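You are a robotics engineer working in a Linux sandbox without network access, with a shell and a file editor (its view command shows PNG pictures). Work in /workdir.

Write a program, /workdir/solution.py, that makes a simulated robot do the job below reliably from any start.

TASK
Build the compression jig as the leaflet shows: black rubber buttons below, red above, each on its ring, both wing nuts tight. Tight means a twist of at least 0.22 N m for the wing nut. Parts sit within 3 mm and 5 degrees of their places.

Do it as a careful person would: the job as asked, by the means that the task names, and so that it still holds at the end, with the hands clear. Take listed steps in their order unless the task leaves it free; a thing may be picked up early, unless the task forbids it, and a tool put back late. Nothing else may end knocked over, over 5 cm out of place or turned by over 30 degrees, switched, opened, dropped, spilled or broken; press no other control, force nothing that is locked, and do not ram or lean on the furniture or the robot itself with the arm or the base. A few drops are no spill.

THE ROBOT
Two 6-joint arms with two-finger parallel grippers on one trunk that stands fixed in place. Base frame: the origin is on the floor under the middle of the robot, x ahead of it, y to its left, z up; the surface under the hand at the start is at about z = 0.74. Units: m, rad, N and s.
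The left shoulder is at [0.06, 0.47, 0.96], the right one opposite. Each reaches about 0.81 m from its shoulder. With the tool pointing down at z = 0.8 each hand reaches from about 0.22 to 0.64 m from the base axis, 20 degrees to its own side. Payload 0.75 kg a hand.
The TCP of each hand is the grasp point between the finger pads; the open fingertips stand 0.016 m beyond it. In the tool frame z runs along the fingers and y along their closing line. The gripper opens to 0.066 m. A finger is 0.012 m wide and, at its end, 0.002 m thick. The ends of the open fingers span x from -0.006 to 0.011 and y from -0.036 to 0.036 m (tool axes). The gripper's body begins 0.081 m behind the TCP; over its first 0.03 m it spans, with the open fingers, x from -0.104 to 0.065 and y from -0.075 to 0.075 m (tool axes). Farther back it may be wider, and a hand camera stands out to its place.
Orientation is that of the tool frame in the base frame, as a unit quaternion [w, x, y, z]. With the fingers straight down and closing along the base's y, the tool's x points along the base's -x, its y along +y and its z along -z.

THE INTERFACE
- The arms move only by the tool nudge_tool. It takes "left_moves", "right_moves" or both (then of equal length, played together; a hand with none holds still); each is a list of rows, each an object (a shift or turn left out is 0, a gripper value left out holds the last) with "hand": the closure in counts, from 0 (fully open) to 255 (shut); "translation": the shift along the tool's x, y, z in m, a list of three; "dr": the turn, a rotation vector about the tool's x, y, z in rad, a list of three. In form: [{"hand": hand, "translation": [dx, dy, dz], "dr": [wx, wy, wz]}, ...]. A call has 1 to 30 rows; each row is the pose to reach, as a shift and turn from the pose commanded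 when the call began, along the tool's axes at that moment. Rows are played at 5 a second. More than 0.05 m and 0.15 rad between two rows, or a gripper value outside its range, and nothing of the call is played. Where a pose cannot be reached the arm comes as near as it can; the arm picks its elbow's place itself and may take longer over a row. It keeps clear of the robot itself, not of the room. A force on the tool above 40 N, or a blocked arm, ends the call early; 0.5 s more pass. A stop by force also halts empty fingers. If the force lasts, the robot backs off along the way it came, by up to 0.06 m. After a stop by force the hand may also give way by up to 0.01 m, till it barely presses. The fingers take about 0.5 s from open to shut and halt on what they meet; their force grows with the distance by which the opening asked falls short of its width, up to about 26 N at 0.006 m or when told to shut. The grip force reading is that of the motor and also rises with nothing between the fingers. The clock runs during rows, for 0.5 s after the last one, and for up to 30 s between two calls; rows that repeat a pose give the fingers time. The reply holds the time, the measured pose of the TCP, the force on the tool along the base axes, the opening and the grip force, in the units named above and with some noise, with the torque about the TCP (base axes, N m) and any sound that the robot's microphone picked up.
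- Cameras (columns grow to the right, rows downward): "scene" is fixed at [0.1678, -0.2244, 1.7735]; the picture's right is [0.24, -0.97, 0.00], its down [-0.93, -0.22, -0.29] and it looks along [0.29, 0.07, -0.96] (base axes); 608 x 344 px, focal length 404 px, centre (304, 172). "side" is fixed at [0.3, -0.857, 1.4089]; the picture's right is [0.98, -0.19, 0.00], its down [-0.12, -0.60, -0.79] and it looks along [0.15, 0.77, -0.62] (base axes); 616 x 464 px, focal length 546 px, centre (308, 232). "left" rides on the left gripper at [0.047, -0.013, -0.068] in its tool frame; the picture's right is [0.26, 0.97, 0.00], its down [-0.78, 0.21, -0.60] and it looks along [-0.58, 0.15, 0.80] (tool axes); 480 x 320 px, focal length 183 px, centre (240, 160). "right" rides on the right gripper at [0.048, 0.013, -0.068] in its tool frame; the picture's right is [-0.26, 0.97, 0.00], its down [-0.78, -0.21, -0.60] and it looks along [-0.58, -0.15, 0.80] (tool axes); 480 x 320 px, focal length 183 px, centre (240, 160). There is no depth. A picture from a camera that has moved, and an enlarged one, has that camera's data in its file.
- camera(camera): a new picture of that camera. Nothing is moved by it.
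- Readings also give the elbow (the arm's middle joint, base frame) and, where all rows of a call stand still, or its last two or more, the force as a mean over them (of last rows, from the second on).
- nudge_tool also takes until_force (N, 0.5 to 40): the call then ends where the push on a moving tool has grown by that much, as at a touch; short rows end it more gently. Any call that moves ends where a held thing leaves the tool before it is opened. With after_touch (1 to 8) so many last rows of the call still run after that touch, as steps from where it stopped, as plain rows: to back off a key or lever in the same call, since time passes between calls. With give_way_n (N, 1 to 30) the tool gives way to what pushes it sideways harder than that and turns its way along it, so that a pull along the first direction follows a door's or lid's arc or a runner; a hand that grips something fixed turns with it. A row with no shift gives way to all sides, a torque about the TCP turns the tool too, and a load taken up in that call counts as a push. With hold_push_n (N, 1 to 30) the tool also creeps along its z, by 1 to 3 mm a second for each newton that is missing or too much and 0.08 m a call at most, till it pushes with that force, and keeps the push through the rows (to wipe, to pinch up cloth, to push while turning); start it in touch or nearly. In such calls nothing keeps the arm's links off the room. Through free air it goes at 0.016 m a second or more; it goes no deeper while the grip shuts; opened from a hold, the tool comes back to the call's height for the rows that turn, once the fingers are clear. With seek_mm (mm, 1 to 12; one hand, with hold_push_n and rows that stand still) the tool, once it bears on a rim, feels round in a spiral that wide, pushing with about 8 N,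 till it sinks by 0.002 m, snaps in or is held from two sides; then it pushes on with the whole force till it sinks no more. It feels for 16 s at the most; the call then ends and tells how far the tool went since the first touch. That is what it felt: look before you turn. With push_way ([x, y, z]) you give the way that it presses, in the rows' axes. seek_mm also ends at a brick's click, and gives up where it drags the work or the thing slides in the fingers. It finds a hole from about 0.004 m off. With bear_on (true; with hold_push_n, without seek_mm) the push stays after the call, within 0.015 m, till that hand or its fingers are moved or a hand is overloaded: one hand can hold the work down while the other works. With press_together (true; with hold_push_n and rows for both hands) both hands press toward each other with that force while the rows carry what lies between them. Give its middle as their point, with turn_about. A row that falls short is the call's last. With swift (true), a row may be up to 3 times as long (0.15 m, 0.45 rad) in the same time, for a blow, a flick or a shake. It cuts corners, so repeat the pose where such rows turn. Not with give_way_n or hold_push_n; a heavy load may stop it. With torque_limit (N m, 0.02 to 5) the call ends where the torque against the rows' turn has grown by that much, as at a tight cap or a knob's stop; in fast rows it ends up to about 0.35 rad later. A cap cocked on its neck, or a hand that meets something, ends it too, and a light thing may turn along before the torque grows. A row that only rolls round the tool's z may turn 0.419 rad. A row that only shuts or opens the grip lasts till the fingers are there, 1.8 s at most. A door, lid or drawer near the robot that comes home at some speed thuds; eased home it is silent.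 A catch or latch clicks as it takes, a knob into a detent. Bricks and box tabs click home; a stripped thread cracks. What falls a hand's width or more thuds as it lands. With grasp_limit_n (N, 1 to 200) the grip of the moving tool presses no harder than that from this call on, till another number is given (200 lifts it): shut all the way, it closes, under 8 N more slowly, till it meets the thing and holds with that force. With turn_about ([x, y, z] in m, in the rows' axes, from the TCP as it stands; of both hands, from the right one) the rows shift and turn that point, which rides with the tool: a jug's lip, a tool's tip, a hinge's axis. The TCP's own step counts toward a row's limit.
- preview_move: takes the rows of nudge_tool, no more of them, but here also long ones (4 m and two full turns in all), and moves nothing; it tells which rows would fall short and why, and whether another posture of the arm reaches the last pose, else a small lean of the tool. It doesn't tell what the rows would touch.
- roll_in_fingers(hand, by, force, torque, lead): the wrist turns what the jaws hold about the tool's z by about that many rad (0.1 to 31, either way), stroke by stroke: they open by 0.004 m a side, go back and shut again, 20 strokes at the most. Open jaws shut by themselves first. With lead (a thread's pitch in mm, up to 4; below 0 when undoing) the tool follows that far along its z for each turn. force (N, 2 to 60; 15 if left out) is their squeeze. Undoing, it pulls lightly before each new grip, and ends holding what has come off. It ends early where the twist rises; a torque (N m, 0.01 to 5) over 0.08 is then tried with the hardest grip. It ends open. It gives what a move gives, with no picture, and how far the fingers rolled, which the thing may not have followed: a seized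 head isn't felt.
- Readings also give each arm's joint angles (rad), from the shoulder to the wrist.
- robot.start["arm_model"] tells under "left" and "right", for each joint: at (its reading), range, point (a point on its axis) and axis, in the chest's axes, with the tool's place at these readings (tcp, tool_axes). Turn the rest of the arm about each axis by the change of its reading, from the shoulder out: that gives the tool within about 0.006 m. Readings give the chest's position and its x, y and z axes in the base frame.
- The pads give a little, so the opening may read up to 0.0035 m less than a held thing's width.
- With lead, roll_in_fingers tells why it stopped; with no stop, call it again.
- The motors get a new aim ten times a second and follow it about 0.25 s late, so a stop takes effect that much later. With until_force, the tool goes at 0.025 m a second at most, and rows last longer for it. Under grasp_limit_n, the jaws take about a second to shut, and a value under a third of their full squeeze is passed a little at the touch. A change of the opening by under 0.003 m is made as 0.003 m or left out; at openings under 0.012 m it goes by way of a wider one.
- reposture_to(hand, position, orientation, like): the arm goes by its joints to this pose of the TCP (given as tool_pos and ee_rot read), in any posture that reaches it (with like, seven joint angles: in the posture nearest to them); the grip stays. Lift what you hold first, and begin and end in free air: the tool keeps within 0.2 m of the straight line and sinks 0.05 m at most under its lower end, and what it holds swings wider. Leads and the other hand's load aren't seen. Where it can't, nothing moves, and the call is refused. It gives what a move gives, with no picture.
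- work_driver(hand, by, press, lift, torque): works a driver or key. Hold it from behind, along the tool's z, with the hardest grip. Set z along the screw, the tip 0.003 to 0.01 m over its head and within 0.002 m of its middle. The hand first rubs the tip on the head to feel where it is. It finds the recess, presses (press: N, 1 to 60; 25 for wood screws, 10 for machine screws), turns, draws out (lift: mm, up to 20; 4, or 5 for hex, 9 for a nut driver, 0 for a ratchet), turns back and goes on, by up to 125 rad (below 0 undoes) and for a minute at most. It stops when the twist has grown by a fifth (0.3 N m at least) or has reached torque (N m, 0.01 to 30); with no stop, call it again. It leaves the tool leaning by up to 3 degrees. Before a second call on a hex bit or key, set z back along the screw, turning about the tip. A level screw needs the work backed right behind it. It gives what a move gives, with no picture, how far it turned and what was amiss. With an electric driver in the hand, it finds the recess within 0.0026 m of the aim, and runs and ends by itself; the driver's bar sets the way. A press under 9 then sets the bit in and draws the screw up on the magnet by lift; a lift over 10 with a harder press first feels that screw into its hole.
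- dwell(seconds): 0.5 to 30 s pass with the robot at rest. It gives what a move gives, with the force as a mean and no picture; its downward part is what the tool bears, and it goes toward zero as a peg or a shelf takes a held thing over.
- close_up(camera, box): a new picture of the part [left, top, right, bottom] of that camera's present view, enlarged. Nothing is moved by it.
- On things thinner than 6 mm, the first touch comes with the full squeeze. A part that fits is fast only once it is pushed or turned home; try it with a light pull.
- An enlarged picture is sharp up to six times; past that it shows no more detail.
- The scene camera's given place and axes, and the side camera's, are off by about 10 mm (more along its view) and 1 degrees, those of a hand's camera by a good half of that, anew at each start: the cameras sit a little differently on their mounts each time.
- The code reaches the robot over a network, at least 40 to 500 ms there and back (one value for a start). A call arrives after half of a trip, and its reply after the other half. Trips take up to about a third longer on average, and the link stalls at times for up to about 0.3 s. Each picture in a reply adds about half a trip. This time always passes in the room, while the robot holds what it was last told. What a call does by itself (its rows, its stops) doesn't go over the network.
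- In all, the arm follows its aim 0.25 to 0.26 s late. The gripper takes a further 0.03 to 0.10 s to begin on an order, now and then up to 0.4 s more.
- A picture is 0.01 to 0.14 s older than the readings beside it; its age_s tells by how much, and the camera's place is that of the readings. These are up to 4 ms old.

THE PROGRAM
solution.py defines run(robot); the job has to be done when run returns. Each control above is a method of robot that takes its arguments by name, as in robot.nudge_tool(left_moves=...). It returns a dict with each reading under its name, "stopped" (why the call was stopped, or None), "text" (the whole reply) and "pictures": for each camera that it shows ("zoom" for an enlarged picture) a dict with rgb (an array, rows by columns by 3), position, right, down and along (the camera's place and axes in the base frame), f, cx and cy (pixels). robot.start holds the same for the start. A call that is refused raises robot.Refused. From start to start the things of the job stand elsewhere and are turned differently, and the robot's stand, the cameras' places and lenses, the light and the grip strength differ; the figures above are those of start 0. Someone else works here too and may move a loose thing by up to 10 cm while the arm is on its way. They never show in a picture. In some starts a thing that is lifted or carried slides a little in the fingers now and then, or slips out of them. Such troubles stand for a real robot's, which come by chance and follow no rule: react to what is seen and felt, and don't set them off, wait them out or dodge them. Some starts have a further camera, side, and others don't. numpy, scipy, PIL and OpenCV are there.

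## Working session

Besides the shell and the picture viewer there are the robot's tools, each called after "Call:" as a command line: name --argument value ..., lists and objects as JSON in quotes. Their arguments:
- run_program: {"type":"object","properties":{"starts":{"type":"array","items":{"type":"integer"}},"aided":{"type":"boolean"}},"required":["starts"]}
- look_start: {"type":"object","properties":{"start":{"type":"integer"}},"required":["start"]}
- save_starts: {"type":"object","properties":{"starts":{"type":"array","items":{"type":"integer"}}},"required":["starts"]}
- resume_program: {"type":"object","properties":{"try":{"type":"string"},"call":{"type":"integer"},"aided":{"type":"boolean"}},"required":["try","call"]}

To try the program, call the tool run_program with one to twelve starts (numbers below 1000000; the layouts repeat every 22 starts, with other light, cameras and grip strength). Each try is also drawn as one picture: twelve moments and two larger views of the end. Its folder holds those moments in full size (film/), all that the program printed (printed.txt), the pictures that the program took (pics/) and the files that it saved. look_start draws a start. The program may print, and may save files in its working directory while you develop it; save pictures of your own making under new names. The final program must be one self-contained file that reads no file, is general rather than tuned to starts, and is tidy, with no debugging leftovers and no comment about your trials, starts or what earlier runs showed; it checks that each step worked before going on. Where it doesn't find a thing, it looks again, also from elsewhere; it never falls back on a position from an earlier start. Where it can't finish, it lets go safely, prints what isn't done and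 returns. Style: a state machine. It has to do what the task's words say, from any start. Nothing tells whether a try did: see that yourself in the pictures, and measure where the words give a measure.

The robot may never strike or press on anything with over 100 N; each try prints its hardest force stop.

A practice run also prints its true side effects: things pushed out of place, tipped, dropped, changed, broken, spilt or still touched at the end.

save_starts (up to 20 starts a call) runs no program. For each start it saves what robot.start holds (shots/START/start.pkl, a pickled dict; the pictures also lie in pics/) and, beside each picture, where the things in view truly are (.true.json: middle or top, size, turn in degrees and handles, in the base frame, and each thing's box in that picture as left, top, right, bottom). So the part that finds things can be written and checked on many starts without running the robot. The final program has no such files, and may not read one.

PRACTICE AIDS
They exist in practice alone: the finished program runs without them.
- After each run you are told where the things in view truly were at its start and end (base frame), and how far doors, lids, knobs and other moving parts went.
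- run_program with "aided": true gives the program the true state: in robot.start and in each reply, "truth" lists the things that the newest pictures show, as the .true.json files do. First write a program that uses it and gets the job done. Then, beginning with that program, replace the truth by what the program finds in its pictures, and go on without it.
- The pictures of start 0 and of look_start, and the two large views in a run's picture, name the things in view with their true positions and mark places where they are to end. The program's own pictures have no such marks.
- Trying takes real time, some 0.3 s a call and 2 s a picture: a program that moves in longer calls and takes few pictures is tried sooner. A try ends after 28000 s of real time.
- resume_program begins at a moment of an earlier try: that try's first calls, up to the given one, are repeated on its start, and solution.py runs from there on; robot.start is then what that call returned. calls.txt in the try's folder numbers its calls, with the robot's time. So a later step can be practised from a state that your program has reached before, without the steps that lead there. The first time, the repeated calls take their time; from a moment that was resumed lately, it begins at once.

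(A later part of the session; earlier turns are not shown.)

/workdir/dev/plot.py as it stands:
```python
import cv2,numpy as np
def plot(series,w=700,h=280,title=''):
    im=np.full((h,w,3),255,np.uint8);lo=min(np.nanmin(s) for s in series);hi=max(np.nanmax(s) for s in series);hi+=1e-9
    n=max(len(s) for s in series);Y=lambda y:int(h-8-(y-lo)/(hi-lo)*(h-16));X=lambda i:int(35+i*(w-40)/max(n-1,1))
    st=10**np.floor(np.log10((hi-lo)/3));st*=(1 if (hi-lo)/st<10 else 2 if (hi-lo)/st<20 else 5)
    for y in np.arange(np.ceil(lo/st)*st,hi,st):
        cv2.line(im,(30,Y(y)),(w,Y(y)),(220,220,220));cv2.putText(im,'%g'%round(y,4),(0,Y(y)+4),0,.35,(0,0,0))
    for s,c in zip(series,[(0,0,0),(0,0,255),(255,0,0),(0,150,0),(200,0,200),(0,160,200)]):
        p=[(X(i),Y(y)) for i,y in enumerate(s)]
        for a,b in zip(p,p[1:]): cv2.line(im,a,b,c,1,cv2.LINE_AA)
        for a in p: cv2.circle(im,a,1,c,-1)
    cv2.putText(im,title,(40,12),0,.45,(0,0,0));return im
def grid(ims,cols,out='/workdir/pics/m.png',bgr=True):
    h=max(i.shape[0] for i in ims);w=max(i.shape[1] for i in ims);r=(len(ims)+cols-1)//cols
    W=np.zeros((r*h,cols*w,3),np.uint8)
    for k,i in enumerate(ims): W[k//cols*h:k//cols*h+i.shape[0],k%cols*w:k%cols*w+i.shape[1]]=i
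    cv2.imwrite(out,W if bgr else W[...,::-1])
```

View /workdir/pics/m.png

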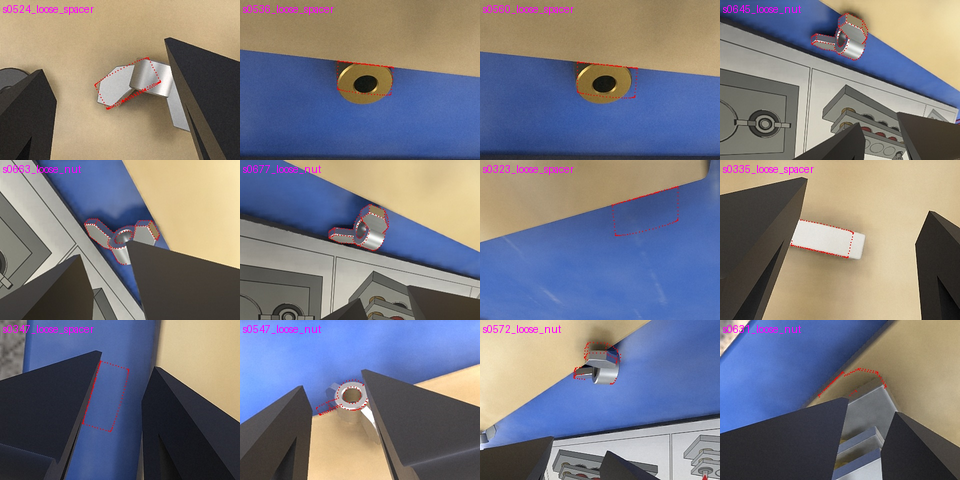

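```bash
cd /workdir && cat src/50_survey.py; cat dev/t_loose.py; grep -n "loose spacer\|survey" runs/028_start24/trace.txt | cut -c1-170 | tail -28
```

```text
# ---------------------------------------------------------------- finding things

LYING, PROPPED = spin(0, PI / 2), spin(0, 124 * DEG)
FLAT_SPREAD = [6 * MM, 6 * MM, 2 * MM, DEG, DEG, 0.3]
LOOSE_SPREAD = [6 * MM, 6 * MM, 2.5 * MM, 0.25, 0.25, 0.3]

# The least and the most of log(red / green) and log(green / blue) on the parts.
GREY_HUES = (-0.2, -0.25), (0.2, 0.22)
HUES = {"spacer": ((-0.05, 0.37), (0.35, 1.5)), "red": ((0.45, -0.1), (2, 0.5))}


def headings(step, full=360):
    return spin(2, np.arange(0, full, step) * DEG)


def resting_poses(kind, place, ground):
    """The ways in which a part may lie at this place: flat, on its side, or leaning on a step nearby."""
    if kind in ("base", "plate"):
        return [laid(kind, R, place, ground.under(place)) for R in headings(3, 180)]
    if kind == "nut":
        lying = headings(15) @ LYING
        level = [*headings(15, 180), *lying, *headings(15) @ PROPPED,
                 *lying @ spin(2, 17 * DEG), *lying @ spin(2, -17 * DEG)]
        leaning = lying
    elif kind == "washer":
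        level = leaning = [np.eye(3)]
    else:
        level, leaning = [np.eye(3), *headings(15, 180) @ LYING], [np.eye(3)]
    ways = headings(15)[..., 0]
    near, around = ground.under(place + 4 * MM * ways), ground.under(place + 15 * MM * ways)
    heights = {near.min(), near.max()} | ({BOARD_TOP + PEG_HEIGHT} if kind == "washer" else set())
    poses = [laid(kind, R, place, height) for height in heights for R in level]
    if 5 * MM < np.ptp(around):
        if kind == "nut":
            poses += [laid(kind, R @ spin(2, roll * DEG), place, around.min()) for R in lying for roll in (-75, -48, 48, 75)]
        downhill = unit((around < around.max() - 5 * MM) @ ways)
        for tilt in (20, 33, 46):
            for swing in (0,) if kind == "nut" else (-30, -15, 0, 15, 30):
                turn = rot_exp(np.cross(UP, spin(2, swing * DEG) @ downhill) * tilt * DEG)
                poses += [laid(kind, turn @ R, place, around.min()) for R in leaning]
    return poses


def discolouring(view, kind, T, others):
    """By how much a fit is marked down as the picture lacks the part's colour at this pose."""
    corners = SHAPES[kind].solids[0].corners
    points = carry(T, np.vstack([corners.mean(0) + share * (corners - corners.mean(0)) for share in (0.55, 0.8)]))
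    pixels = view.pixels(points)
    pixels = pixels[view.inside(pixels) & ~view.hidden(points, others)]
    if not len(pixels):
        return 0.0
    hues = -np.diff(sample(view.log, pixels))
    low, high = HUES.get(kind, GREY_HUES)
    return 0.35 * max(1 - 2 * np.mean(((low < hues) & (hues < high)).all(1)), 0)


def locate(view, kind, place, reach, ground, others=(), reaches=(8, 5, 3, 2)):
    """The merit and the best fit of a part that rests within reach of a place; the fit is None if there is none."""
    fits, room = [(0, 0, None)], [3, 5, 5 if kind == "nut" else 3]
    for _, T in sorted(view.search(SHAPES[kind], resting_poses(kind, place, ground), reach, others),
                       key=lambda entry: discolouring(view, kind, entry[1], others) - entry[0]):
        stance, corners = np.searchsorted([3 * DEG, 60 * DEG], lean_of(T)), Thing(kind, T).corners
        if room[stance] and np.quantile(ground.under(corners) - corners[:, 2], 0.85) < 6 * MM:
            room[stance] -= 1
            fit = Fit([(view, SHAPES[kind], others)], T, LOOSE_SPREAD if stance else FLAT_SPREAD, reaches=reaches)
            fits.append((fit.trust + 0.04 * (not stance) - discolouring(view, kind, fit.pose, others), len(fits), fit))
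    return max(fits)[::2]


def ring_mean(mask, inner, outer):
    """The mean of a mask between two distances (cells) from each cell."""
    distance = np.hypot(*np.mgrid[-outer:outer + 1, -outer:outer + 1])
    kernel = ((distance >= inner) & (distance <= outer)).astype(np.float32)
    return cv2.filter2D(mask.astype(np.float32), -1, kernel / kernel.sum())


class Overview:
    """Several views joined into a map of the board's surroundings, with colours relative to its wood."""

    HALF = np.array([380, 620])

    def __init__(self, views, board):
        self.views, self.board = views, board
        x, y = np.mgrid[-self.HALF[0]:self.HALF[0], -self.HALF[1]:self.HALF[1]] * MM
        self.points = carry(board, np.stack([x, y, np.full(x.shape, 6 * MM)], -1))
        self.outside = np.maximum(abs(x) - BOARD_HALF[0], abs(y) - BOARD_HALF[1])
        self.source, best = np.full(x.shape, -1), np.zeros(x.shape)
        colours = np.zeros(self.points.shape, np.float32)
        for number, view in enumerate(views):
            pixels = view.pixels(self.points)
            worth = np.minimum(np.minimum(pixels, view.size - pixels).min(-1), 150) / view.pixel_size(board[:3, 3]) ** 2
            worth[self.shadows(view, view.blockers)] = 0
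            wood = (worth > 0) & (self.outside < 0)
            if wood.sum() > 5000:
                seen, better = sample(view.log, pixels), worth > best
                colours[better] = seen[better] - np.median(seen[wood][::7], axis=0)
                self.source[better], best[better] = number, worth[better]
        red, yellow, light = colours[..., 0] - colours[..., 1], colours[..., 1] - colours[..., 2], colours.mean(-1)
        grey = (abs(red + 0.04) < 0.16) & (yellow > -0.36)
        dark, steel = grey & (light < -0.5), grey & (yellow < -0.08) & (light > -0.55)
        self.pale = grey & (light > -0.3) & (self.source >= 0)
        holes = np.minimum(3 * (ring_mean(light, 7, 10) - ring_mean(light, 0, 3)), 0.9) - ring_mean(steel, 14, 18)
        self.masks = {"base": steel, "plate": steel, "nut": steel, "washer": dark, "black": dark,
                      "red": red > 0.3, "spacer": (yellow > 0.1) & (red < 0.25)}
        self.holes = holes * (ring_mean(light, 6, 9).clip(None, 0) > -0.2)
        self.table = self.table_top(np.dstack([red, yellow]))

    def table_top(self, hues):
        """The cells over the table: those hemmed in by the hue that is found round the board."""
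        hue = np.median(hues[(self.outside > 5 * MM) & (self.outside < 25 * MM)], axis=0)
        top = (norm(hues - hue, axis=-1) < 0.22) | (self.outside < 25 * MM)
        top = cv2.morphologyEx(top.astype(np.uint8), cv2.MORPH_CLOSE, np.ones((7, 7), np.uint8))
        outline = max(cv2.findContours(top, cv2.RETR_EXTERNAL, cv2.CHAIN_APPROX_SIMPLE)[0], key=cv2.contourArea)
        return cv2.drawContours(np.zeros_like(top), [outline], 0, 1, -1) > 0

    def shadows(self, view, things):
        """The cells that these (shape, pose) cover in a view."""
        covered = np.zeros(self.source.shape, np.uint8)
        for shape, T in things:
            for solid in shape.solids:
                feet = np.array([view.hit(pixel, self.points[0, 0, 2]) for pixel in view.pixels(carry(T, solid.corners))])
                cells = np.clip(carry(inv(self.board), feet)[:, :2] / MM + self.HALF, -5000, 5000)
                cv2.fillConvexPoly(covered, cv2.convexHull(cells[:, ::-1].astype(np.int32)), 1)
        return cv2.dilate(covered, np.ones((5, 5), np.uint8)) > 0

    def likeness(self, kind, known):
        """How much each cell looks like the middle of such a part, leaving out the things already known."""
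        free = self.table.copy()
        for number, view in enumerate(self.views):
            free &= ~(self.shadows(view, known) & (self.source == number))
        mask = self.masks[kind] & free
        if kind in ("base", "plate"):
            return ring_mean(mask, 0, 45) * (self.outside < 30 * MM)
        if kind == "washer":
            return ring_mean(mask, 6, 10) - ring_mean(mask, 0, 3) - 2 * ring_mean(mask, 15, 19)
        if kind == "nut":
            return 1.5 * ring_mean(mask, 0, 15) - 2 * ring_mean(mask, 26, 32)
        if kind == "spacer":
            return np.maximum(ring_mean(mask, 0, 10) - ring_mean(mask, 15, 19), self.holes * free)
        return ring_mean(mask, 0, 11) - ring_mean(mask, 20, 24)

    def clutter(self, kind, known):
        """A coarse map of the places beside the board where something other than the known things looks like a part."""
        alike = (self.likeness(kind, [(thing.shape, thing.pose) for thing in known]) > 0.1) & (self.outside > 12 * MM)
        return cv2.dilate(alike.astype(np.uint8), np.ones((13, 13), np.uint8))[::4, ::4] > 0

    def find(self, kind, count, known, ground, decoys=(), clutter=None):
        """The count likeliest parts of a kind; known holds the things that they cannot be."""
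        others = [(thing.shape, thing.pose) for thing in known]
        likeness, shape, found = self.likeness(kind, others), SHAPES[kind], []
        likeness *= np.interp(self.outside, [20 * MM, 120 * MM], [1, 0.5])
        doubts = np.zeros(likeness.shape) if clutter is None else np.kron(clutter, np.ones((4, 4)))
        likeness *= 1 - 0.6 * doubts
        large = shape.radius > 50 * MM
        for _ in range(count + 3):
            cell = np.unravel_index(likeness.argmax(), likeness.shape)
            like, view = likeness[cell], self.views[self.source[cell]]
            if like < 0.1:
                break
            cv2.circle(likeness, (int(cell[1]), int(cell[0])), 40 if large else 20, 0, -1)
            pixel = view.pixels(self.points[cell])
            ray = np.array([view.hit(pixel, level) for level in np.arange(0.82, TABLE, -2 * MM)])
            place = ray[np.argmax(ray[:, 2] - ground.under(ray) < 7 * MM)]
            merit, fit = locate(view, kind, place, 60 * MM if large else 7 * MM, ground, others,
                                reaches=(6, 4, 3, 2) if large else (3, 2, 2))
            if fit and fit.trust > 0.4:
                doubt = 2 * doubts[cell] + sum(norm(fit.pose[:2, 3] - decoy[:2]) < 15 * MM for decoy in decoys)
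                found.append((merit + 0.6 * like - 0.3 * doubt, Thing(kind, fit.pose)))
        chosen = []
        for _, thing in sorted(found, key=lambda entry: -entry[0]):
            if all(norm(thing.place - other.place) > (45 if large else 12) * MM for other in chosen):
                chosen.append(thing)
        return chosen[:count]

    def leaflet(self):
        """The leaflet's stand, known by the lower edge of the large pale sheet behind the board."""
        sheet = self.pale & (self.outside > 4 * MM)
        sheet[:self.HALF[0]] = False
        sheet = cv2.morphologyEx(sheet.astype(np.uint8), cv2.MORPH_OPEN, np.ones((5, 5), np.uint8))
        sheet = cv2.morphologyEx(sheet, cv2.MORPH_CLOSE, np.ones((9, 9), np.uint8))
        outlines = cv2.findContours(sheet, cv2.RETR_EXTERNAL, cv2.CHAIN_APPROX_NONE)[0]
        for outline in sorted(outlines, key=cv2.contourArea, reverse=True)[:3]:
            corners = cv2.approxPolyDP(cv2.convexHull(outline), 6, True)[:, 0, ::-1]
            sides = [(a, b) for a, b in zip(corners, np.roll(corners, 1, 0))
                     if abs(b[1] - a[1]) > 300 and max(a[0], b[0]) < 2 * self.HALF[0] - 10]
            if sides:
                ends = []
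                for cell in map(tuple, min(sides, key=lambda side: side[0][0] + side[1][0])):
                    view = self.views[self.source[cell]]
                    ends.append(view.hit(view.pixels(self.points[cell]), TABLE))
                along = ends[1] - ends[0]
                return Thing("leaflet", pose(np.mean(ends, 0), spin(2, -np.arctan(along[0] / along[1]))))
        return Thing("leaflet", self.board @ pose([BOARD_HALF[0] + 20 * MM, 0, TABLE - BOARD_TOP]))


class Bench:
    """What is known of the things on the table, and the fixed camera that surveys them."""

    def __init__(self, robot):
        self.robot = robot
        self.camera = self.board = self.base = None
        self.fixtures, self.loose, self.decoys, self.clutter = [], [], [], {}
        self.seats, self.built = leaflet_seats(), []

    def jig(self):
        """The parts that are on the base already."""
        return [Thing(seat.kind, self.base.pose @ seat.pose) for seat in self.built]

    def furniture(self):
        return [self.board, Thing("beam", pose()), *self.fixtures]

    def relief(self, without=()):
        return Relief([t for t in self.furniture() + [self.base] + self.jig() + self.loose if t not in without])

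    def ground(self):
        """The surfaces that a loose part may rest on, apart from the washers' pegs."""
        return self.relief(without=self.loose + [thing for thing in self.fixtures if thing.kind == "peg"])

    def blockers(self, without=None):
        return [(t.shape, t.pose) for t in [self.base] + self.jig() + self.loose if t is not without]

    def open_seats(self):
        return [seat for seat in self.seats if seat not in self.built]

    def missing(self, kind):
        return sum(seat.kind == kind for seat in self.open_seats())

    def photograph(self):
        """The fixed camera's whole picture and enlargements that cover the board, which is found at first use."""
        wide = self.robot.camera(camera="scene")["pictures"]["scene"]
        first = self.board is None
        if first:
            camera = pose(wide["position"], proper(np.array([wide["right"], wide["down"], wide["along"]]).T))
            view = View(wide, camera)
            guesses = [pose([0.5, 0, BOARD_TOP], R) for R in spin(2, np.arange(-20, 21, 2) * DEG)]
            board = Fit([(view, BOARD_RIM, ())], view.search(BOARD_RIM, guesses, 0.25)[0][1], [0.03] * 6).pose
        else:
            camera, board = self.camera, self.board.pose
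        views = [View(wide, camera)]
        for middle in carry(inv(camera) @ board, [(x, y, 0) for x in (-0.11, 0.11) for y in (-0.3, 0, 0.3)]):
            tile = self.robot.close_up(camera="scene", box=zoom_box(wide, middle, 0.155))
            views.append(View(tile["pictures"]["zoom"], camera))
        if first:
            fit = Fit([(view, BOARD_RIM, ()) for view in views[1:]], board, [0.03] * 6, reaches=(6, 4, 3, 2))
            if fit.support < 0.5:
                raise Setback("the board is not to be seen")
            self.board = Thing("board", pose([*fit.pose[:2, 3], BOARD_TOP], spin(2, yaw_of(fit.pose))))
            self.camera = self.board.pose @ inv(fit.pose) @ camera
            for view in views:
                view.camera = self.camera
        return views

    def survey(self, load, more_views=()):
        """Finds the base and all the parts that are still loose, except the load of a hand."""
        views = self.photograph() + list(more_views)
        overview = Overview(views, self.board.pose)
        first = not self.fixtures
        self.find_base(overview)
        if first:
            self.fixtures.append(overview.leaflet())
        self.loose = []
        for kind in ("plate", "red", "spacer", "washer", "black", "nut"):
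            known = self.jig() + self.loose
            if kind in ("plate", "nut"):
                known += [self.base] + [thing for thing in self.fixtures[1:] if kind == "nut"]
            else:
                known = [thing for thing in known if thing.kind != "plate"]
            ground = self.relief(without=self.loose)
            if first and kind in STANDS:
                ground.fine += np.ptp(SHAPES[STANDS[kind]].corners[:, 2])
            count = self.missing(kind) - bool(load and load.kind == kind)
            found = overview.find(kind, count, known, ground, self.decoys, self.clutter.get(kind))
            if first:
                self.clutter[kind] = overview.clutter(kind, known + found)
            if first and kind in STANDS:
                top = BOARD_TOP + np.ptp(SHAPES[STANDS[kind]].corners[:, 2])
                self.fixtures += [Thing(STANDS[kind], pose([*t.place[:2], top], spin(2, yaw_of(t.pose)))) for t in found]
            self.loose += found

    def find_base(self, overview):
        """Looks for the base where it was, and then all over the board."""
        if self.base:
            stack = [(thing.shape, thing.pose) for thing in self.jig()]
            fit = Fit([(view, self.base.shape, stack) for view in overview.views[1:]], self.base.pose,
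                      FLAT_SPREAD, reaches=(4, 3, 2))
            if fit.trust > 0.55:
                self.base.pose = on_board(fit.pose)
                return
        found = overview.find("base", 1, [], Relief([Thing("board", self.board.pose @ pose(R=np.diag([1.3, 1.2, 1])))]))
        if not found:
            raise Setback("the base is not to be seen")
        base = on_board(found[0].pose)
        if self.base and base[:3, 0] @ self.base.pose[:3, 0] < 0:
            base = base @ pose(R=spin(2, PI))
        self.base = Thing("base", base)

    def register(self, base):
        """Shifts all that the fixed camera has told, so that the base is where the hands see it."""
        shift = base @ inv(self.base.pose)
        self.camera = shift @ self.camera
        for thing in [self.board, self.base] + self.fixtures + self.loose:
            thing.pose = shift @ thing.pose


def on_board(base):
    """The pose of the base, set exactly level on the board."""
    return pose([base[0, 3], base[1, 3], BASE_TOP], spin(2, yaw_of(base)))
exec(open('/workdir/dev/lib.py').read())
class A:
    def look(s,*a): return s.v
for run in runs(sys.argv[1]):
    out=[]
    for r in load_views(run,lambda n:n.startswith('loose')):
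        b=load_snap(run,r.call); centre=r.view.hit(r.view.size/2,min(r.T[2,3],.762)); 
        place=r.T[:3,3] if norm(centre-r.T[:3,3])>.03 else centre
        a=A(); a.v=r.view; th=Thing(r.kind,pose(place)); b.bench.loose=[t for t in b.bench.loose if norm(t.place-place)>.025]; t=true_of(r,r.kind,place)
        if t and norm(place-t['centre'])>.035: t=None
        try: b.sight_loose(a,th)
        except Setback: out.append('%d:%s NONE%s'%(r.call,r.kind[:2],'!!' if t else '')); continue
        tl=min(t['tilt'],180-t['tilt']) if t else -1; dz=th.pose[2,3]*1e3-t['centre'][2]*1e3 if t else 0
        if not t and r.kind!='nut': out.append('%d:%s FALSE'%(r.call,r.kind[:2]))
        elif t and (abs(lean_of(th.pose)/DEG-tl)>6 or abs(dz)>3.5 or tl>5 and r.kind!='nut'): out.append('%d:%s z%.1f tilt%.0f/%.0f'%(r.call,r.kind[:2],dz,lean_of(th.pose)/DEG,tl))
    print(run,', '.join(out),flush=True)
2:  12 #13    survey 16 [('spacer', [647.0, -130.0, 745.0], 0), ('black', [599.0, -464.0, 753.0], 36), ('black', [647.0, -434.0, 753.0], 32), ('nut', [589.0, -371.0, 759.
92: 308 #165    loose spacer trust0.88 [394.8 122.5 753.1] err[ 3.8  8.5 -3.9] tilt1/0
110: 355 #191    loose spacer trust0.87 [417.6 233.5 757.2] err[4.6 7.5 0.2] tilt2/0
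253: 705 #405    loose spacer trust0.90 [378.1 213.2 757.6] err[5.1 7.2 0.6] tilt2/0
263: 744 #424    loose spacer trust0.87 [365.2  61.4 754.8] err[ 4.2  8.4 -2.2] tilt1/0
281: 789 #452    loose spacer trust0.79 [ 673.6 -102.9  743.3] err[ 7.6 12.1 -1.7] tilt48/0
285: 800 #462    survey 9 [('spacer', [674.0, -104.0, 745.0], 0), ('nut', [594.0, -396.0, 760.0], 85), ('nut', [617.0, -342.0, 759.0], 87)] base [419.1 -54.3 128. ]
288: 814 #464    loose spacer trust0.77 [ 672.1 -102.3  744.8] err[ 6.1 12.7 -0.2] tilt48/0
292: 826 #474    survey 9 [('spacer', [674.0, -104.0, 745.0], 0), ('nut', [594.0, -396.0, 760.0], 85), ('nut', [617.0, -342.0, 760.0], 87)] base [419.1 -54.3 128. ]
295: 840 #476    loose spacer trust0.78 [ 671.2 -104.4  745.7] err[ 5.2 10.6  0.7] tilt49/0
299: 852 #486    survey 9 [('spacer', [624.0, -346.0, 763.0], 86), ('nut', [594.0, -396.0, 760.0], 85), ('nut', [617.0, -342.0, 759.0], 87)] base [419.1 -54.3 128. ]
303: 864 #488    loose spacer trust0.56 [ 616.2 -348.5  757.2] notruth
306: 874 #498    survey 9 [('spacer', [337.0, 248.0, 763.0], 74), ('nut', [595.0, -396.0, 760.0], 84), ('nut', [617.0, -342.0, 760.0], 87)] base [419.1 -54.3 128. ]
310: 886 #500    loose spacer trust0.39 [328.  257.9 762.4] notruth
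313: 895 #510    survey 9 [('spacer', [621.0, -353.0, 763.0], 83), ('nut', [594.0, -396.0, 760.0], 85), ('nut', [617.0, -342.0, 759.0], 86)] base [419.1 -54.3 128. ]
317: 908 #512    loose spacer trust0.81 [ 620.4 -330.8  764.6] notruth
320: 917 #522    survey 9 [('spacer', [616.0, -331.0, 763.0], 82), ('nut', [594.0, -396.0, 760.0], 85), ('nut', [602.0, -385.0, 760.0], 87)] base [419.1 -54.3 128. ]
324: 930 #524    loose spacer trust0.56 [ 616.8 -332.5  757.5] notruth
327: 939 #534    survey 9 [('spacer', [674.0, -104.0, 745.0], 0), ('nut', [595.0, -396.0, 760.0], 85)] base [419.1 -54.2 128. ]
330: 954 #536    loose spacer trust0.77 [ 674.2 -101.5  742.9] err[ 8.2 13.5 -2.1] tilt47/0
334: 965 #546    survey 9 [('spacer', [334.0, 248.0, 751.0], 74), ('nut', [594.0, -396.0, 760.0], 85), ('nut', [590.0, -408.0, 760.0], 85)] base [419.1 -54.3 128. ]
338: 977 #548    loose spacer trust0.43 [338.3 254.8 750.8] notruth
341: 986 #558    survey 9 [('spacer', [674.0, -104.0, 745.0], 0), ('nut', [594.0, -396.0, 760.0], 85)] base [419.1 -54.3 128. ]
344:1001 #560    loose spacer trust0.73 [ 668.3 -103.3  749.4] err[ 2.3 11.7  4.4] tilt46/0
348:1012 #570    survey 9 [('spacer', [338.0, 205.0, 763.0], 74), ('nut', [594.0, -396.0, 760.0], 85), ('nut', [621.0, -331.0, 760.0], 84)] base [419.1 -54.3 128. ]
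352:1025 #572    loose spacer trust0.44 [326.1 193.1 751.4] notruth
```

```bash
cd /workdir && sed -n 174,200p runs/028_start40/trace.txt | cut -c1-190; echo; sed -n 306,375p runs/028_start41/trace.txt | cut -c1-170; echo; grep -n "#6[0-4]" runs/028_start37/trace.txt | cut -c1-170 | head -40
```

```text
 521 #286    seated spacer trust0.84 off[1.1 0.9 0. ] err[8.6 7.1 0.2] tilt1/0
 521 #286 CHOOSE spacer
 521 #286 FETCH
 526 #288    loose spacer trust0.82 [542.7 326.3 749.8] err[-2.3  8.3 -0.2] tilt46/44
 526 #288    take spacer left grip 0 lean20 q [0.1 0.8 1.5 0.4 0.9 1.5]
 534 #292    settled [ 0.2 -0.2  1.2  0.2  0.2  0. ]
 536 #293    settled [-0.8 -0.5  1.  -0.1  0.1 -0.2]
 539 #295    shut w19.7 miss [ 0.4 -0.8  1.8]
 541 #296   STOP nudge_tool stopped in row 7 (left hand): the held thing left the tool; the commanded pose is now the measured one
 541 #296 !! SETBACK the left arm was stopped: stopped in row 7 (left hand): the held thing left the tool; the commanded pose is now the measured one
 541 #296 RECOVER
 545 #298 SURVEY
 551 #307    survey 9 [('nut', [544.0, -360.0, 759.0], 86), ('nut', [634.0, -262.0, 760.0], 88)] base [391.6 -67.7 100.6]
 551 #307 CHOOSE spacer
 551 #307 FETCH
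 566 #309 !! SETBACK the spacer is not where it was
 566 #309    loose spacer trust0.60 [ 624.1 -272.   761.3] notruth
 566 #309 RECOVER
 571 #311 SURVEY
 576 #319    survey 9 [('spacer', [394.0, 325.0, 751.0], 87), ('nut', [544.0, -360.0, 759.0], 86), ('nut', [634.0, -262.0, 760.0], 88)] base [391.6 -67.7 100.6]
 576 #319 CHOOSE spacer
 576 #319 FETCH
 589 #321    loose spacer trust0.72 [374.2 323.5 752.6] notruth
 594 #323 !! SETBACK the spacer is not where it was
 594 #323    loose spacer trust0.63 [355.3 319.5 751.9] notruth
 594 #323 RECOVER
 599 #325 SURVEY

 765 #474    held washer trust0.84 H[ 2.3 -0.3 12.4] pitch-0 w20.8 err[ 3.9 -0.8 -0.1] tilt2/4 inbase[-69.5  -0.2  60.1]
 771 #477 INSPECT
 773 #479    base base trust0.88 [384.7 -33.2 765.3] err[ 2.7 -0.2] yaw0.2
 773 #480    seated washer trust0.93 off[-0.4  0.  -0.2] err[ 2.5 -1.2  1.4] tilt0/0
 773 #480 CHOOSE washer
 773 #480 FETCH
 777 #482    loose washer trust0.81 [ 533.5 -300.8  760.6] err[ 3.5 -0.8 -1.4] tilt1/0
 777 #482    take washer right grip 0 lean-5 q [ 0.3  0.7  1.5  0.   0.9 -0.2]
 779 #483    settled [ 0.9 -0.1  0.2  0.1 -0.  -0.1]
 781 #484    settled [ 0.6 -0.2 -0.7 -0.   0.   0.1]
 783 #486    shut w20.8 miss [ 0.6 -0.  -0.7]
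 786 #487   STOP nudge_tool stopped in row 6 (right hand): the held thing left the tool; the commanded pose is now the measured one
 786 #487 !! SETBACK the right arm was stopped: stopped in row 6 (right hand): the held thing left the tool; the commanded pose is now the measured one
 786 #487 RECOVER
 790 #489 SURVEY
 796 #498    survey 3 [('washer', [533.0, -302.0, 762.0], 0), ('nut', [602.0, -194.0, 761.0], 89), ('nut', [613.0, -13.0, 752.0], 70)] base [384.7 -33.1 -13.9]
 796 #498 CHOOSE washer
 796 #498 FETCH
 809 #500    loose washer trust0.85 [ 533.6 -301.5  761.3] err[ 2.6 -1.5 -0.7] tilt2/0
 809 #500    take washer right grip 0 lean-5 q [ 0.4  0.7  1.4 -0.1  0.9  0.7]
 813 #502    settled [ 0.1 -0.1 -1.6  0.3 -0.1  0.1]
 814 #503    settled [-0.5 -0.9 -0.1 -0.1  0.  -0.1]
 816 #505    shut w20.8 miss [0.1 0.1 0.3]
 819 #507    held washer trust0.83 H[ 3.4 -0.1 12.9] pitch-8 w20.8 err[ 3.9 -0.9 -0.4] tilt2/0
 819 #507 SEAT
 819 #507     lean-5 q [ 0.8  0.9  0.9 -0.   1.2  0.6]
 823 #509    held washer trust0.81 H[ 3.9 -0.  15.5] pitch-5 w20.8 err[ 3.9 -1.2 -0.2] tilt1/1 inbase[ -9.5 -45.9  84.2]
 823 #510    base base trust0.86 [385.  -33.5 764.8] err[ 3.  -0.5] yaw0.1
 828 #513    held washer trust0.78 H[ 4.  -0.  15.3] pitch-6 w20.8 err[ 3.5 -0.8  0.5] tilt1/1 inbase[69.4 -0.8 69.9]
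 834 #517    settled [-0.7 -0.5  1.7 -0.4  0.6  0.1]
 837 #519    held washer trust0.83 H[ 3.7 -0.  15.2] pitch-9 w20.8 err[ 3.2 -0.7  0.2] tilt4/1 inbase[70.  -0.6 59.6]
 843 #522 INSPECT
 845 #524    base base trust0.89 [384.8 -33.7 764.8] err[ 2.8 -0.7] yaw0.0
 845 #525    seated washer trust0.85 off[-0.1  0.2 -0.4] err[ 1.9 -1.1  0.2] tilt0/0
 845 #525 CHOOSE nut
 845 #525 FETCH
 850 #527    loose nut trust0.82 [ 601.8 -193.3  762.3] err[ 1.8 -0.3  3.3] tilt89/90
 850 #527    take nut right grip 2 lean15 q [ 0.6  1.2  0.5 -0.3  1.5 -1.5]
 855 #530    settled [ 0.1  0.1 -0.6 -0.4 -0.2  0. ]
 860 #533    settled [-0.2 -0.4  0.8 -0.4 -0.1 -0.1]
 862 #535    shut w0.0 miss [1.2 0.7 2.6]
 862 #535 !! SETBACK the fingers have missed the nut
 862 #535 RECOVER
 868 #537 SURVEY
 873 #545    survey 2 [('nut', [613.0, -13.0, 752.0], 69), ('nut', [607.0, -193.0, 760.0], 90)] base [384.7 -33.3 -13.9]
 873 #545 CHOOSE nut
 873 #545 FETCH
 889 #547    loose nut trust0.59 [ 612.7 -188.6  740. ] err[ 10.7  -0.6 -16. ] tilt2/35
 889 #547 !! SETBACK no way is found to pick up the nut
 889 #547 RECOVER
 895 #549 SURVEY
 900 #557    survey 2 [('nut', [614.0, -12.0, 748.0], 86), ('nut', [609.0, 2.0, 760.0], 86)] base [384.7 -33.3 -13.9]
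 900 #557 CHOOSE nut
 900 #557 FETCH
 916 #559    loose nut trust0.80 [613.  -13.9 750.2] notruth
 916 #559 !! SETBACK no way is found to pick up the nut
 916 #559 RECOVER
 920 #561 SURVEY
 927 #569    survey 2 [('nut', [607.0, 2.0, 759.0], 82), ('nut', [614.0, -12.0, 748.0], 84)] base [384.7 -33.3 -13.9]
 927 #569 CHOOSE nut
 927 #569 FETCH
 944 #572    loose nut trust0.60 [608.7  -9.7 754.3] notruth
 944 #572    take nut left grip 6 lean-40 q [ 0.7  1.2  0.7  0.3  0.6 -0.5]
 950 #575    settled [ 0.  -0.9  1.1 -0.8  0.6  0.1]
 955 #578    settled [ 3.   0.9  1.2 -0.3 -0.5  0.3]
 958 #580    shut w0.0 miss [1.9 1.7 0.4]
 958 #580 !! SETBACK the fingers have missed the nut
 958 #580 RECOVER
 962 #582 SURVEY
 970 #591    survey 2 [('nut', [597.0, -196.0, 760.0], 83), ('nut', [613.0, -13.0, 753.0], 69)] base [384.7 -33.3 -13.9]

21: 103 #60    settled [ 0.3  0.6 -0.5  0.2 -0.  -0.2]
22: 105 #62    shut w27.0 miss [ 0.8  0.6 -0.8]
23: 108 #64    held red trust0.83 H[ 3.   0.2 10.5] pitch0 w27.0 err[ 4.6 -0.8 -1.3] tilt0/0
24: 108 #64 SET_DOWN
25: 108 #64     lean0 q [ 0.9  1.1  0.8 -0.   1.3 -0.4]
399: 971 #600    loose nut trust0.62 [680.6 -62.8 753.8] notruth
400: 971 #600 !! SETBACK no way is found to pick up the nut
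401: 971 #600 RECOVER
402: 976 #602 SURVEY
403: 983 #610    survey 1 [('nut', [668.0, -64.0, 757.0], 90)] base [374.5 -61.  -31.8]
404: 983 #610 CHOOSE nut
405: 983 #610 FETCH
406: 998 #612    loose nut trust0.61 [664.8 -65.  758.8] notruth
407: 998 #612 !! SETBACK no way is found to pick up the nut
408: 998 #612 RECOVER
409:1003 #614 SURVEY
410:1010 #622    survey 1 [('nut', [669.0, -47.0, 760.0], 88)] base [374.5 -61.  -31.8]
411:1010 #622 CHOOSE nut
412:1010 #622 FETCH
413:1024 #624    loose nut trust0.77 [660.  -68.  763.6] notruth
414:1028 #626    loose nut trust0.81 [664.1 -63.2 756.4] notruth
415:1028 #626    take nut right grip 6 lean-50 q [ 0.6  1.1  0.9 -0.6  0.3  0.8]
416:1034 #628    settled [-0.5  0.  -1.5  0.1  0.3  0. ]
417:1039 #631    settled [-1.1 -0.6 -0.   0.3  0.3 -0.1]
418:1041 #633    shut w0.0 miss [-0.5 -0.1  0.9]
419:1041 #633 !! SETBACK the fingers have missed the nut
420:1041 #633 RECOVER
421:1046 #635 SURVEY
422:1052 #643    survey 1 [('nut', [673.0, -70.0, 749.0], 90)] base [374.5 -61.  -31.8]
423:1052 #643 CHOOSE nut
424:1052 #643 FETCH
425:1067 #645    loose nut trust0.82 [668.8 -71.9 750. ] notruth
426:1067 #645    take nut right grip 3 lean-45 q [ 0.5  1.2  0.7  0.7  0.6 -1. ]
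427:1072 #647    settled [ 0.4  0.2  1.   0.3  0.4 -0.2]
428:1075 #649    settled [ 0.7  0.3  0.6  0.5 -0.3 -0. ]
```

```bash
cd /workdir && cat src/40_parts.py; ls runs/028_start40/pics | grep scene | sed -n 5,8p;  ls runs/028_start40/ | grep "s029\|s030"
```

```text
# ---------------------------------------------------------------- the parts (sizes in mm)

TABLE, BOARD_TOP = 0.740, 0.752
BASE_TOP = BOARD_TOP + 12 * MM
STUD_X, STUD_TOP, RING_X = 70, 65, 36
STUDS, RINGS = (-STUD_X, STUD_X), (-RING_X, 0, RING_X)
THREAD_PITCH = 1.25 * MM
WING = np.array([[6, -8.7], [14.7, -6], [20, 1], [18.9, 8.5], [12.3, 8.5], [6.2, -1]])
BOARD_HALF = np.array([160, 350]) * MM
BEAM_FRONT, PEG_HEIGHT = 0.195, 8 * MM


def wing(side):
    return Block(*[np.c_[side * WING[:, 0], [y] * 6, WING[:, 1]] for y in (-1.85, 1.85)])


SHAPES = {
    "base": Shape([Block.box(189, 69.5, -11.9, 0)] + [Drum(3.95, 0, STUD_TOP - 1.1, x) for x in STUDS],
                  [((x, 0, 0), 15.6, 1) for x in RINGS] + [((x, 0, STUD_TOP), 3, 0) for x in STUDS]),
    "stud": Shape([Drum(3.95, -12, -1.1)], [((0, 0, 0), 3, 0)]),
    "plate": Shape([Block.box(169.3, 49.5, -4, 4)],
                   [((x, 0, 4), 15.6, 1) for x in RINGS] + [((x, 0, 4), 4.7, 0) for x in STUDS]),
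    "spacer": Shape([Drum(10.9, -4.8, 4.8, bore=4.9)]),
    "washer": Shape([Drum(11.5, -2, 2, bore=4.4)]),
    "black": Shape([Drum(14.4, -6, 6)]),
    "red": Shape([Drum(14.4, -6, 6)]),
    "nut": Shape([Drum(8, -10, 0, bore=4.4), wing(1), wing(-1)]),
    "board": Shape([Block.box(*2 * BOARD_HALF / MM, -12, 0)]),
    "risers": Shape([Block.box(160, 44, -10, 0)]),
    "peg": Shape([Drum(9, -PEG_HEIGHT / MM, 0)]),
    "leaflet": Shape([Block.box(140 - x, 440, 0, 2.3 * x + 9, middle=70 + x / 2) for x in range(0, 124, 4)]),
    "beam": Shape([Block.box(2 * BEAM_FRONT / MM, 1220, 0, 850)])}
BOARD_RIM = Shape([], lines=SHAPES["board"].solids[0].lines[4:8])
STANDS = {"plate": "risers", "washer": "peg"}

# The leaflet's steps: the part, where along the base it goes, and how high its underside then is.
LAYERS = (("spacer", STUDS, 0), ("black", RINGS, 0), ("plate", (0,), 12.5),
          ("spacer", STUDS, 20.5), ("red", RINGS, 20.5), ("plate", (0,), 33),
          ("washer", STUDS, 41), ("nut", STUDS, 45))
BUTTONS = ("black", "red")


class Thing:
    """Something on the bench, or, with its pose given in the base's frame, a seat of the jig."""

    def __init__(self, kind, T):
        self.kind, self.shape, self.pose = kind, SHAPES[kind], T

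    @property
    def place(self):
        return self.pose[:3, 3]

    @property
    def corners(self):
        return carry(self.pose, self.shape.corners)


def laid(kind, R, place, level):
    """The pose with the orientation R in which a part touches a level surface at this place."""
    return pose([place[0], place[1], level - (SHAPES[kind].corners @ R[2]).min()], R)


def leaflet_seats():
    return [Thing(kind, laid(kind, np.eye(3), (x * MM, 0), level * MM)) for kind, row, level in LAYERS for x in row]


class Relief:
    """Height maps of some things, a millimetre to the cell: a fine one, and a coarse one with wide margins."""

    CORNER, SIZE = np.array([-0.1, -0.9]), np.array([1200, 1800])

    def __init__(self, things):
        self.fine, self.coarse = np.full((2, *self.SIZE), TABLE, np.float32)
        solids = [carry(thing.pose, solid.corners) for thing in things for solid in thing.shape.solids]
        for corners in sorted(solids, key=lambda corners: corners[:, 2].max()):
            hull = cv2.convexHull(self.cells(corners)[:, ::-1].astype(np.int32))
            for heights, margin in ((self.fine, 1), (self.coarse, 8)):
                cv2.fillConvexPoly(heights, hull, corners[:, 2].max())
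                cv2.polylines(heights, [hull], True, corners[:, 2].max(), 2 * margin)

    def cells(self, points):
        return np.clip(((points[..., :2] - self.CORNER) / MM + 0.5).astype(int), 0, self.SIZE - 1)

    def under(self, points, coarse=False):
        cells = self.cells(points)
        return (self.coarse if coarse else self.fine)[cells[..., 0], cells[..., 1]].astype(float)

    def clearance(self, points, coarse=False):
        return (points[..., 2] - self.under(points, coarse)).min(-1)
343_scene.json
343_scene.png
355_scene.json
355_scene.png
s0309_loose_spacer.jpg
```

```bash
cd /workdir; sed -n '/^def viewpoints/,/^class Calibration/p;/^class Load/,/^class Seating/p' src/70_sight.py; cat dev/lib.py; sed -n '/^class Chain/,/^class Slack/p' src/20_arm.py | head -80; grep -n "def reaches" -A6 src/20_arm.py; grep -n "^JOINT\|^ELBOW\|^FINGERTIP" src/*.py
```

```text
def viewpoints(arm, target, relief, room):
    """Tool poses from which the hand camera looks at a point with room to spare, the easiest first."""
    turns = np.array([R @ spin(1, lean * DEG) @ spin(0, roll * DEG) @ DOWN
                      for R in headings(20) for lean in (-45, -30, -15, 0, 15, 30) for roll in (-18, 0, 18)])
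    ways = turns @ arm.mount[:3, :3] @ unit(np.array([0, -0.25, 1]))
    tools = np.vstack([pose(target - distance * ways - turns @ arm.mount[:3, 3], turns)[ways[:, 2] < -0.6]
                       for distance in (0.2, 0.235, 0.28)])
    q = arm.chain.inverse(tools)
    hand = np.vstack([finger_points(FULL_OPENING), body_points(arm.side)])
    good = (arm.reaches(q, 0.15) & (abs(q[:, 3]) < 1.1) & (abs(q[:, 5]) < 2.2)
            & (relief.clearance(carry(tools, hand), coarse=True) > room))
    eyes = carry(tools[good], arm.mount[None, :3, 3])[:, 0] - target
    cost = norm(eyes, axis=1) / 0.1 - 2 * unit(eyes)[:, 2] + 0.3 * abs(q[good] - arm.q)[:, 3:].sum(1)
    return tools[good][cost.argsort()]


def best_fit(view, shape, guesses, reach, spread, others=(), anchor=None, reaches=(8, 5, 3, 2), tries=3, level=False):
    """Fits a shape right at the first guess, and unless that is good, at the likeliest poses round all guesses."""
    sights = [(view, shape, others)]
    near = Fit(sights, guesses[0], spread, anchor, (4, 3, 2, 2))
    if near.trust > 0.86:
        return near
    starts = guesses[:1] + [T for _, T in view.search(shape, guesses, reach, others, level)[:tries]]
    far = max((Fit(sights, T, spread, anchor, reaches) for T in starts), key=lambda fit: fit.evidence)
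    return (far if far.evidence > near.evidence + 0.04 * near.count else near).shaken()


def fit_mount(arm):
    """Finds where the hand camera sits, from where it sees the fingers at three openings."""
    sights, tip = [], pose(FINGERTIP)
    for opening in (36 * MM, 50 * MM, FULL_OPENING):
        lines = finger_shapes(arm.grip(opening, rows=2))[0].lines
        picture = arm.robot.close_up(camera=arm.side, box=[135, 75, 360, 225])["pictures"]["zoom"]
        sights.append((View(picture, NOMINAL_MOUNT[arm.side]),
                       Shape([], lines=[(a - FINGERTIP, b - FINGERTIP) for a, b in lines]), ()))
    view, shape, _ = sights[1]
    guesses = [shifted(tip, view.camera[:3, 2] * depth * MM) for depth in range(-12, 13, 3)]
    fits = [Fit(sights, T, [0.01] * 3 + [0.012] * 3, tip, reaches=(10, 6, 4, 3, 2, 2))
            for _, T in view.search(shape, guesses, 18 * MM, level=False, shrink=2)[:3]]
    fit = max(fits, key=lambda fit: fit.trust)
    if fit.trust > 0.7:
        arm.mount = tip @ inv(fit.pose) @ NOMINAL_MOUNT[arm.side]
    return fit.trust > 0.7


class Calibration:
class Load:
    """A part in a hand; held is its pose in the tool's frame."""

    def __init__(self, arm, grip, thing):
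        self.arm, self.grip, self.kind, self.shape = arm, grip, thing.kind, thing.shape
        self.held, self.doubts = grip.settled(inv(arm.tool) @ thing.pose), 0

    @property
    def pose(self):
        return self.arm.tool @ self.held

    @property
    def foot(self):
        """The middle of the part's underside, in the tool's frame."""
        heights = self.shape.corners[:, 2]
        return carry(self.held, UP * (heights.min() if self.pose[2, 2] > 0 else heights.max()))

    def points(self):
        low, high = self.shape.corners.min(0), self.shape.corners.max(0)
        grid = np.meshgrid(np.linspace(low[0], high[0], 15), np.linspace(low[1], high[1], 5), [low[2], high[2]])
        return carry(self.held, np.stack(grid, -1).reshape(-1, 3) if self.kind == "plate" else self.shape.corners)

    def is_held(self):
        return -5.5 * MM < self.arm.width - self.grip.width < 3.5 * MM

    def sight(self, nearby=None):
        """Sees how the part lies between the fingers, where it may have slid or swung."""
        if not self.is_held():
            raise Setback(f"the {self.kind} is not in the fingers as it should be")
        view = self.arm.look(self.held[:3, 3], self.shape.radius + 7 * MM, pose())
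        swings = (0,) if self.kind in BUTTONS else (0, -4, 4, -9, 9) if self.kind == "plate" else (0, -12, 12, -25, 25)
        guesses = [twisted(self.held, np.r_[0, 0, 0, 0, swing * DEG, 0]) for swing in swings]
        if self.kind == "nut":
            guesses = [T @ pose(R=R) for T in guesses for R in spin(2, np.array([0, -15, 15]) * DEG)]
        turns = [0.2] * 3 if self.kind == "nut" else [0.02] * 3 if self.kind in BUTTONS else [0.06, 0.3, 0.06]
        spread = [3 * MM, 0.5 * MM, 2 * MM] + turns
        others = [(nearby.shape, inv(self.arm.tool) @ nearby.pose)] if nearby else []
        fit = best_fit(view, self.shape, guesses, 6 * MM, spread, others, self.held, (12, 8, 5, 3, 2, 2), tries=5)
        if fit.trust > 0.45:
            self.held = fit.pose
        return fit.trust > 0.45


class Seating:
import glob,sys,pickle
sys.path.insert(0,'/workdir/dev')
for _f in sorted(glob.glob('/workdir/src/*.py')): exec(compile(open(_f).read(),_f,'exec'))
from plot import plot,grid
np.set_printoptions(precision=2,suppress=True,linewidth=170)
def mkview(v): return View(dict(rgb=v[0],f=v[2],cx=v[3][0]+.5,cy=v[3][1]+.5),v[1])
def draw(v,items,s=1.5,others=(),text=None,crop=None):
    im=cv2.resize(v.rgb,None,fx=s,fy=s,interpolation=cv2.INTER_CUBIC).copy()
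    for (shape,T),c in zip(items,[(255,0,0),(0,200,0),(0,0,255),(255,0,255)]*9):
        for u in v.outline(shape,T,others,gap=4)[1]: cv2.circle(im,tuple(int(x) for x in (u+.5)*s),1,c,-1)
    if text: cv2.putText(im,text,(4,14),0,.5,(255,0,255),1)
    return im
import json,os
from PIL import Image
class Rec: pass
def load_views(run, pick=lambda name: True):
    out=[]; pics=[(f,json.load(open(f))) for f in sorted(glob.glob(f'/workdir/runs/{run}/pics/*_zoom.json'),key=lambda f:int(os.path.basename(f).split('_')[0]))]; k=0
    for call,name,cam,f,centre,Ts,truth,others,tool,width,base in pickle.load(open(f'/workdir/runs/{run}/views.pkl','rb')):
        j=k
        while j<len(pics) and not(abs(pics[j][1]['f']-f)<.06 and abs(pics[j][1]['cx']-.5-centre[0])<.06 and abs(pics[j][1]['cy']-.5-centre[1])<.06): j+=1
        if j==len(pics): continue
        k=j+1
        if not pick(name) or not Ts: continue
        r=Rec(); r.call,r.name,r.T,r.truth,r.tool,r.width,r.base,r.run=call,name,Ts[0],truth,tool,width,base,run; r.kind=name.split('_')[1]
        r.others=[(SHAPES[n],T) for n,T in others]
        r.view=View(dict(rgb=np.array(Image.open(pics[j][0][:-4]+'png').convert('RGB')),f=f,cx=centre[0]+.5,cy=centre[1]+.5),cam,[(finger_shapes(width)[1],tool)])
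        out.append(r)
    return out
def runs(pat): return sorted(os.path.basename(d) for d in glob.glob('/workdir/runs/'+pat) if os.path.exists(d+'/views.pkl'))
def load_snap(run,call):
    import io
    fs=[f for f in sorted(glob.glob(f'/workdir/runs/{run}/snap*.pkl')) if int(f[-8:-4])<=call]
    class U(pickle.Unpickler):
        def persistent_load(s,p): return SHAPES[p[1]] if p[0]=='shape' else GRIPS[p[1]][p[2]] if p[0]=='grip' else globals()[p[1]]
    return U(open(fs[-1],'rb')).load()
KIND=dict(brass='spacer',thick='washer',red='red',black='black',wing='nut',pressure='plate',compression='base')
def true_of(r,kind,p):
    c=[t for t in r.truth if KIND.get(t['name'].split()[0])==kind]
    return min(c,key=lambda t:norm(p-t['centre'])) if c else None
class Chain:
    """Kinematics of one arm; joint vectors and poses may be stacks."""

    def __init__(self, side):
        self.sign = 1 if side == "right" else -1
        self.shoulder = np.array([0.06, -0.47 * self.sign, 0.96])

    def links(self, q):
        """Elbow, wrist centre and tool pose."""
        q, s = np.asarray(q, float), self.sign
        heading = spin(2, s * q[..., 0])
        elbow = self.shoulder + UPPER_ARM * (heading @ spin(1, q[..., 1] + ELBOW_BEND))[..., 2]
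        forearm = heading @ spin(1, q[..., 1] + q[..., 2] - PI / 2)
        wrist = elbow + FOREARM * forearm[..., 0]
        R = forearm @ spin(0, s * q[..., 3]) @ spin(1, q[..., 4]) @ spin(0, s * q[..., 5]) @ FLANGE
        return elbow, wrist, pose(wrist + HAND_LENGTH * R[..., 2], R)

    def forward(self, q):
        return self.links(q)[2]

    def inverse(self, T):
        """Joints for a tool pose, elbow up; for a pose out of reach, those that come nearest."""
        s = self.sign
        w = T[..., :3, 3] - HAND_LENGTH * T[..., :3, 2] - self.shoulder
        d = norm(w, axis=-1)
        heading = np.arctan2(w[..., 1], w[..., 0])
        rise = np.arcsin(w[..., 2] / d)
        d = np.minimum(d, (UPPER_ARM + FOREARM) * np.cos(LEAST_BEND / 2 - 0.005))
        upper = np.arccos(np.clip((UPPER_ARM ** 2 + d * d - FOREARM ** 2) / (2 * UPPER_ARM * d), -1, 1))
        lower = np.arccos(np.clip((FOREARM ** 2 + d * d - UPPER_ARM ** 2) / (2 * FOREARM * d), -1, 1))
        lift, pitch = PI / 2 - rise - upper - ELBOW_BEND, lower - rise
        M = np.swapaxes(spin(2, heading) @ spin(1, pitch), -1, -2) @ T[..., :3, :3] @ FLANGE.T
        return np.stack([s * heading, lift, pitch + PI / 2 - lift,
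                         s * np.arctan2(M[..., 1, 0], -M[..., 2, 0]),
                         np.arccos(np.clip(M[..., 0, 0], -1, 1)),
                         s * np.arctan2(M[..., 0, 1], M[..., 0, 2])], -1)

    def weight_torques(self, q, payload):
        """Roughly the torque (N m) that gravity puts on each joint."""
        elbow, wrist, tool = self.links(q + np.vstack([np.zeros(6), 1e-5 * np.eye(6)]))
        hand = tool[:, 2] @ [-0.01, 0, -0.12, 1]
        energy = 9.81 * (0.85 * elbow[:, 2] + 0.44 * wrist[:, 2] + 0.72 * hand + payload * tool[:, 2, 3])
        return (energy[0] - energy[1:]) / 1e-5


class Slack:
129:    def reaches(self, q, margin=0.0):
130-        read = q - self.offsets
131-        stretched = q[..., 2] < ELBOW_BEND + LEAST_BEND + margin
132-        return ((read > JOINT_LOW) & (read < JOINT_HIGH)).all(-1) & ~stretched
133-
134-    # motion
135-
src/20_arm.py:9:JOINT_LOW = np.array([-2.9, -1.7, 0.12, -2.9, 0.20, -2.95])
src/20_arm.py:10:JOINT_HIGH = np.array([2.9, 1.21, 2.9, 2.9, 2.10, 2.95])
src/20_arm.py:13:FINGERTIP = np.array([3.4, 0, 15.05]) * MM
```

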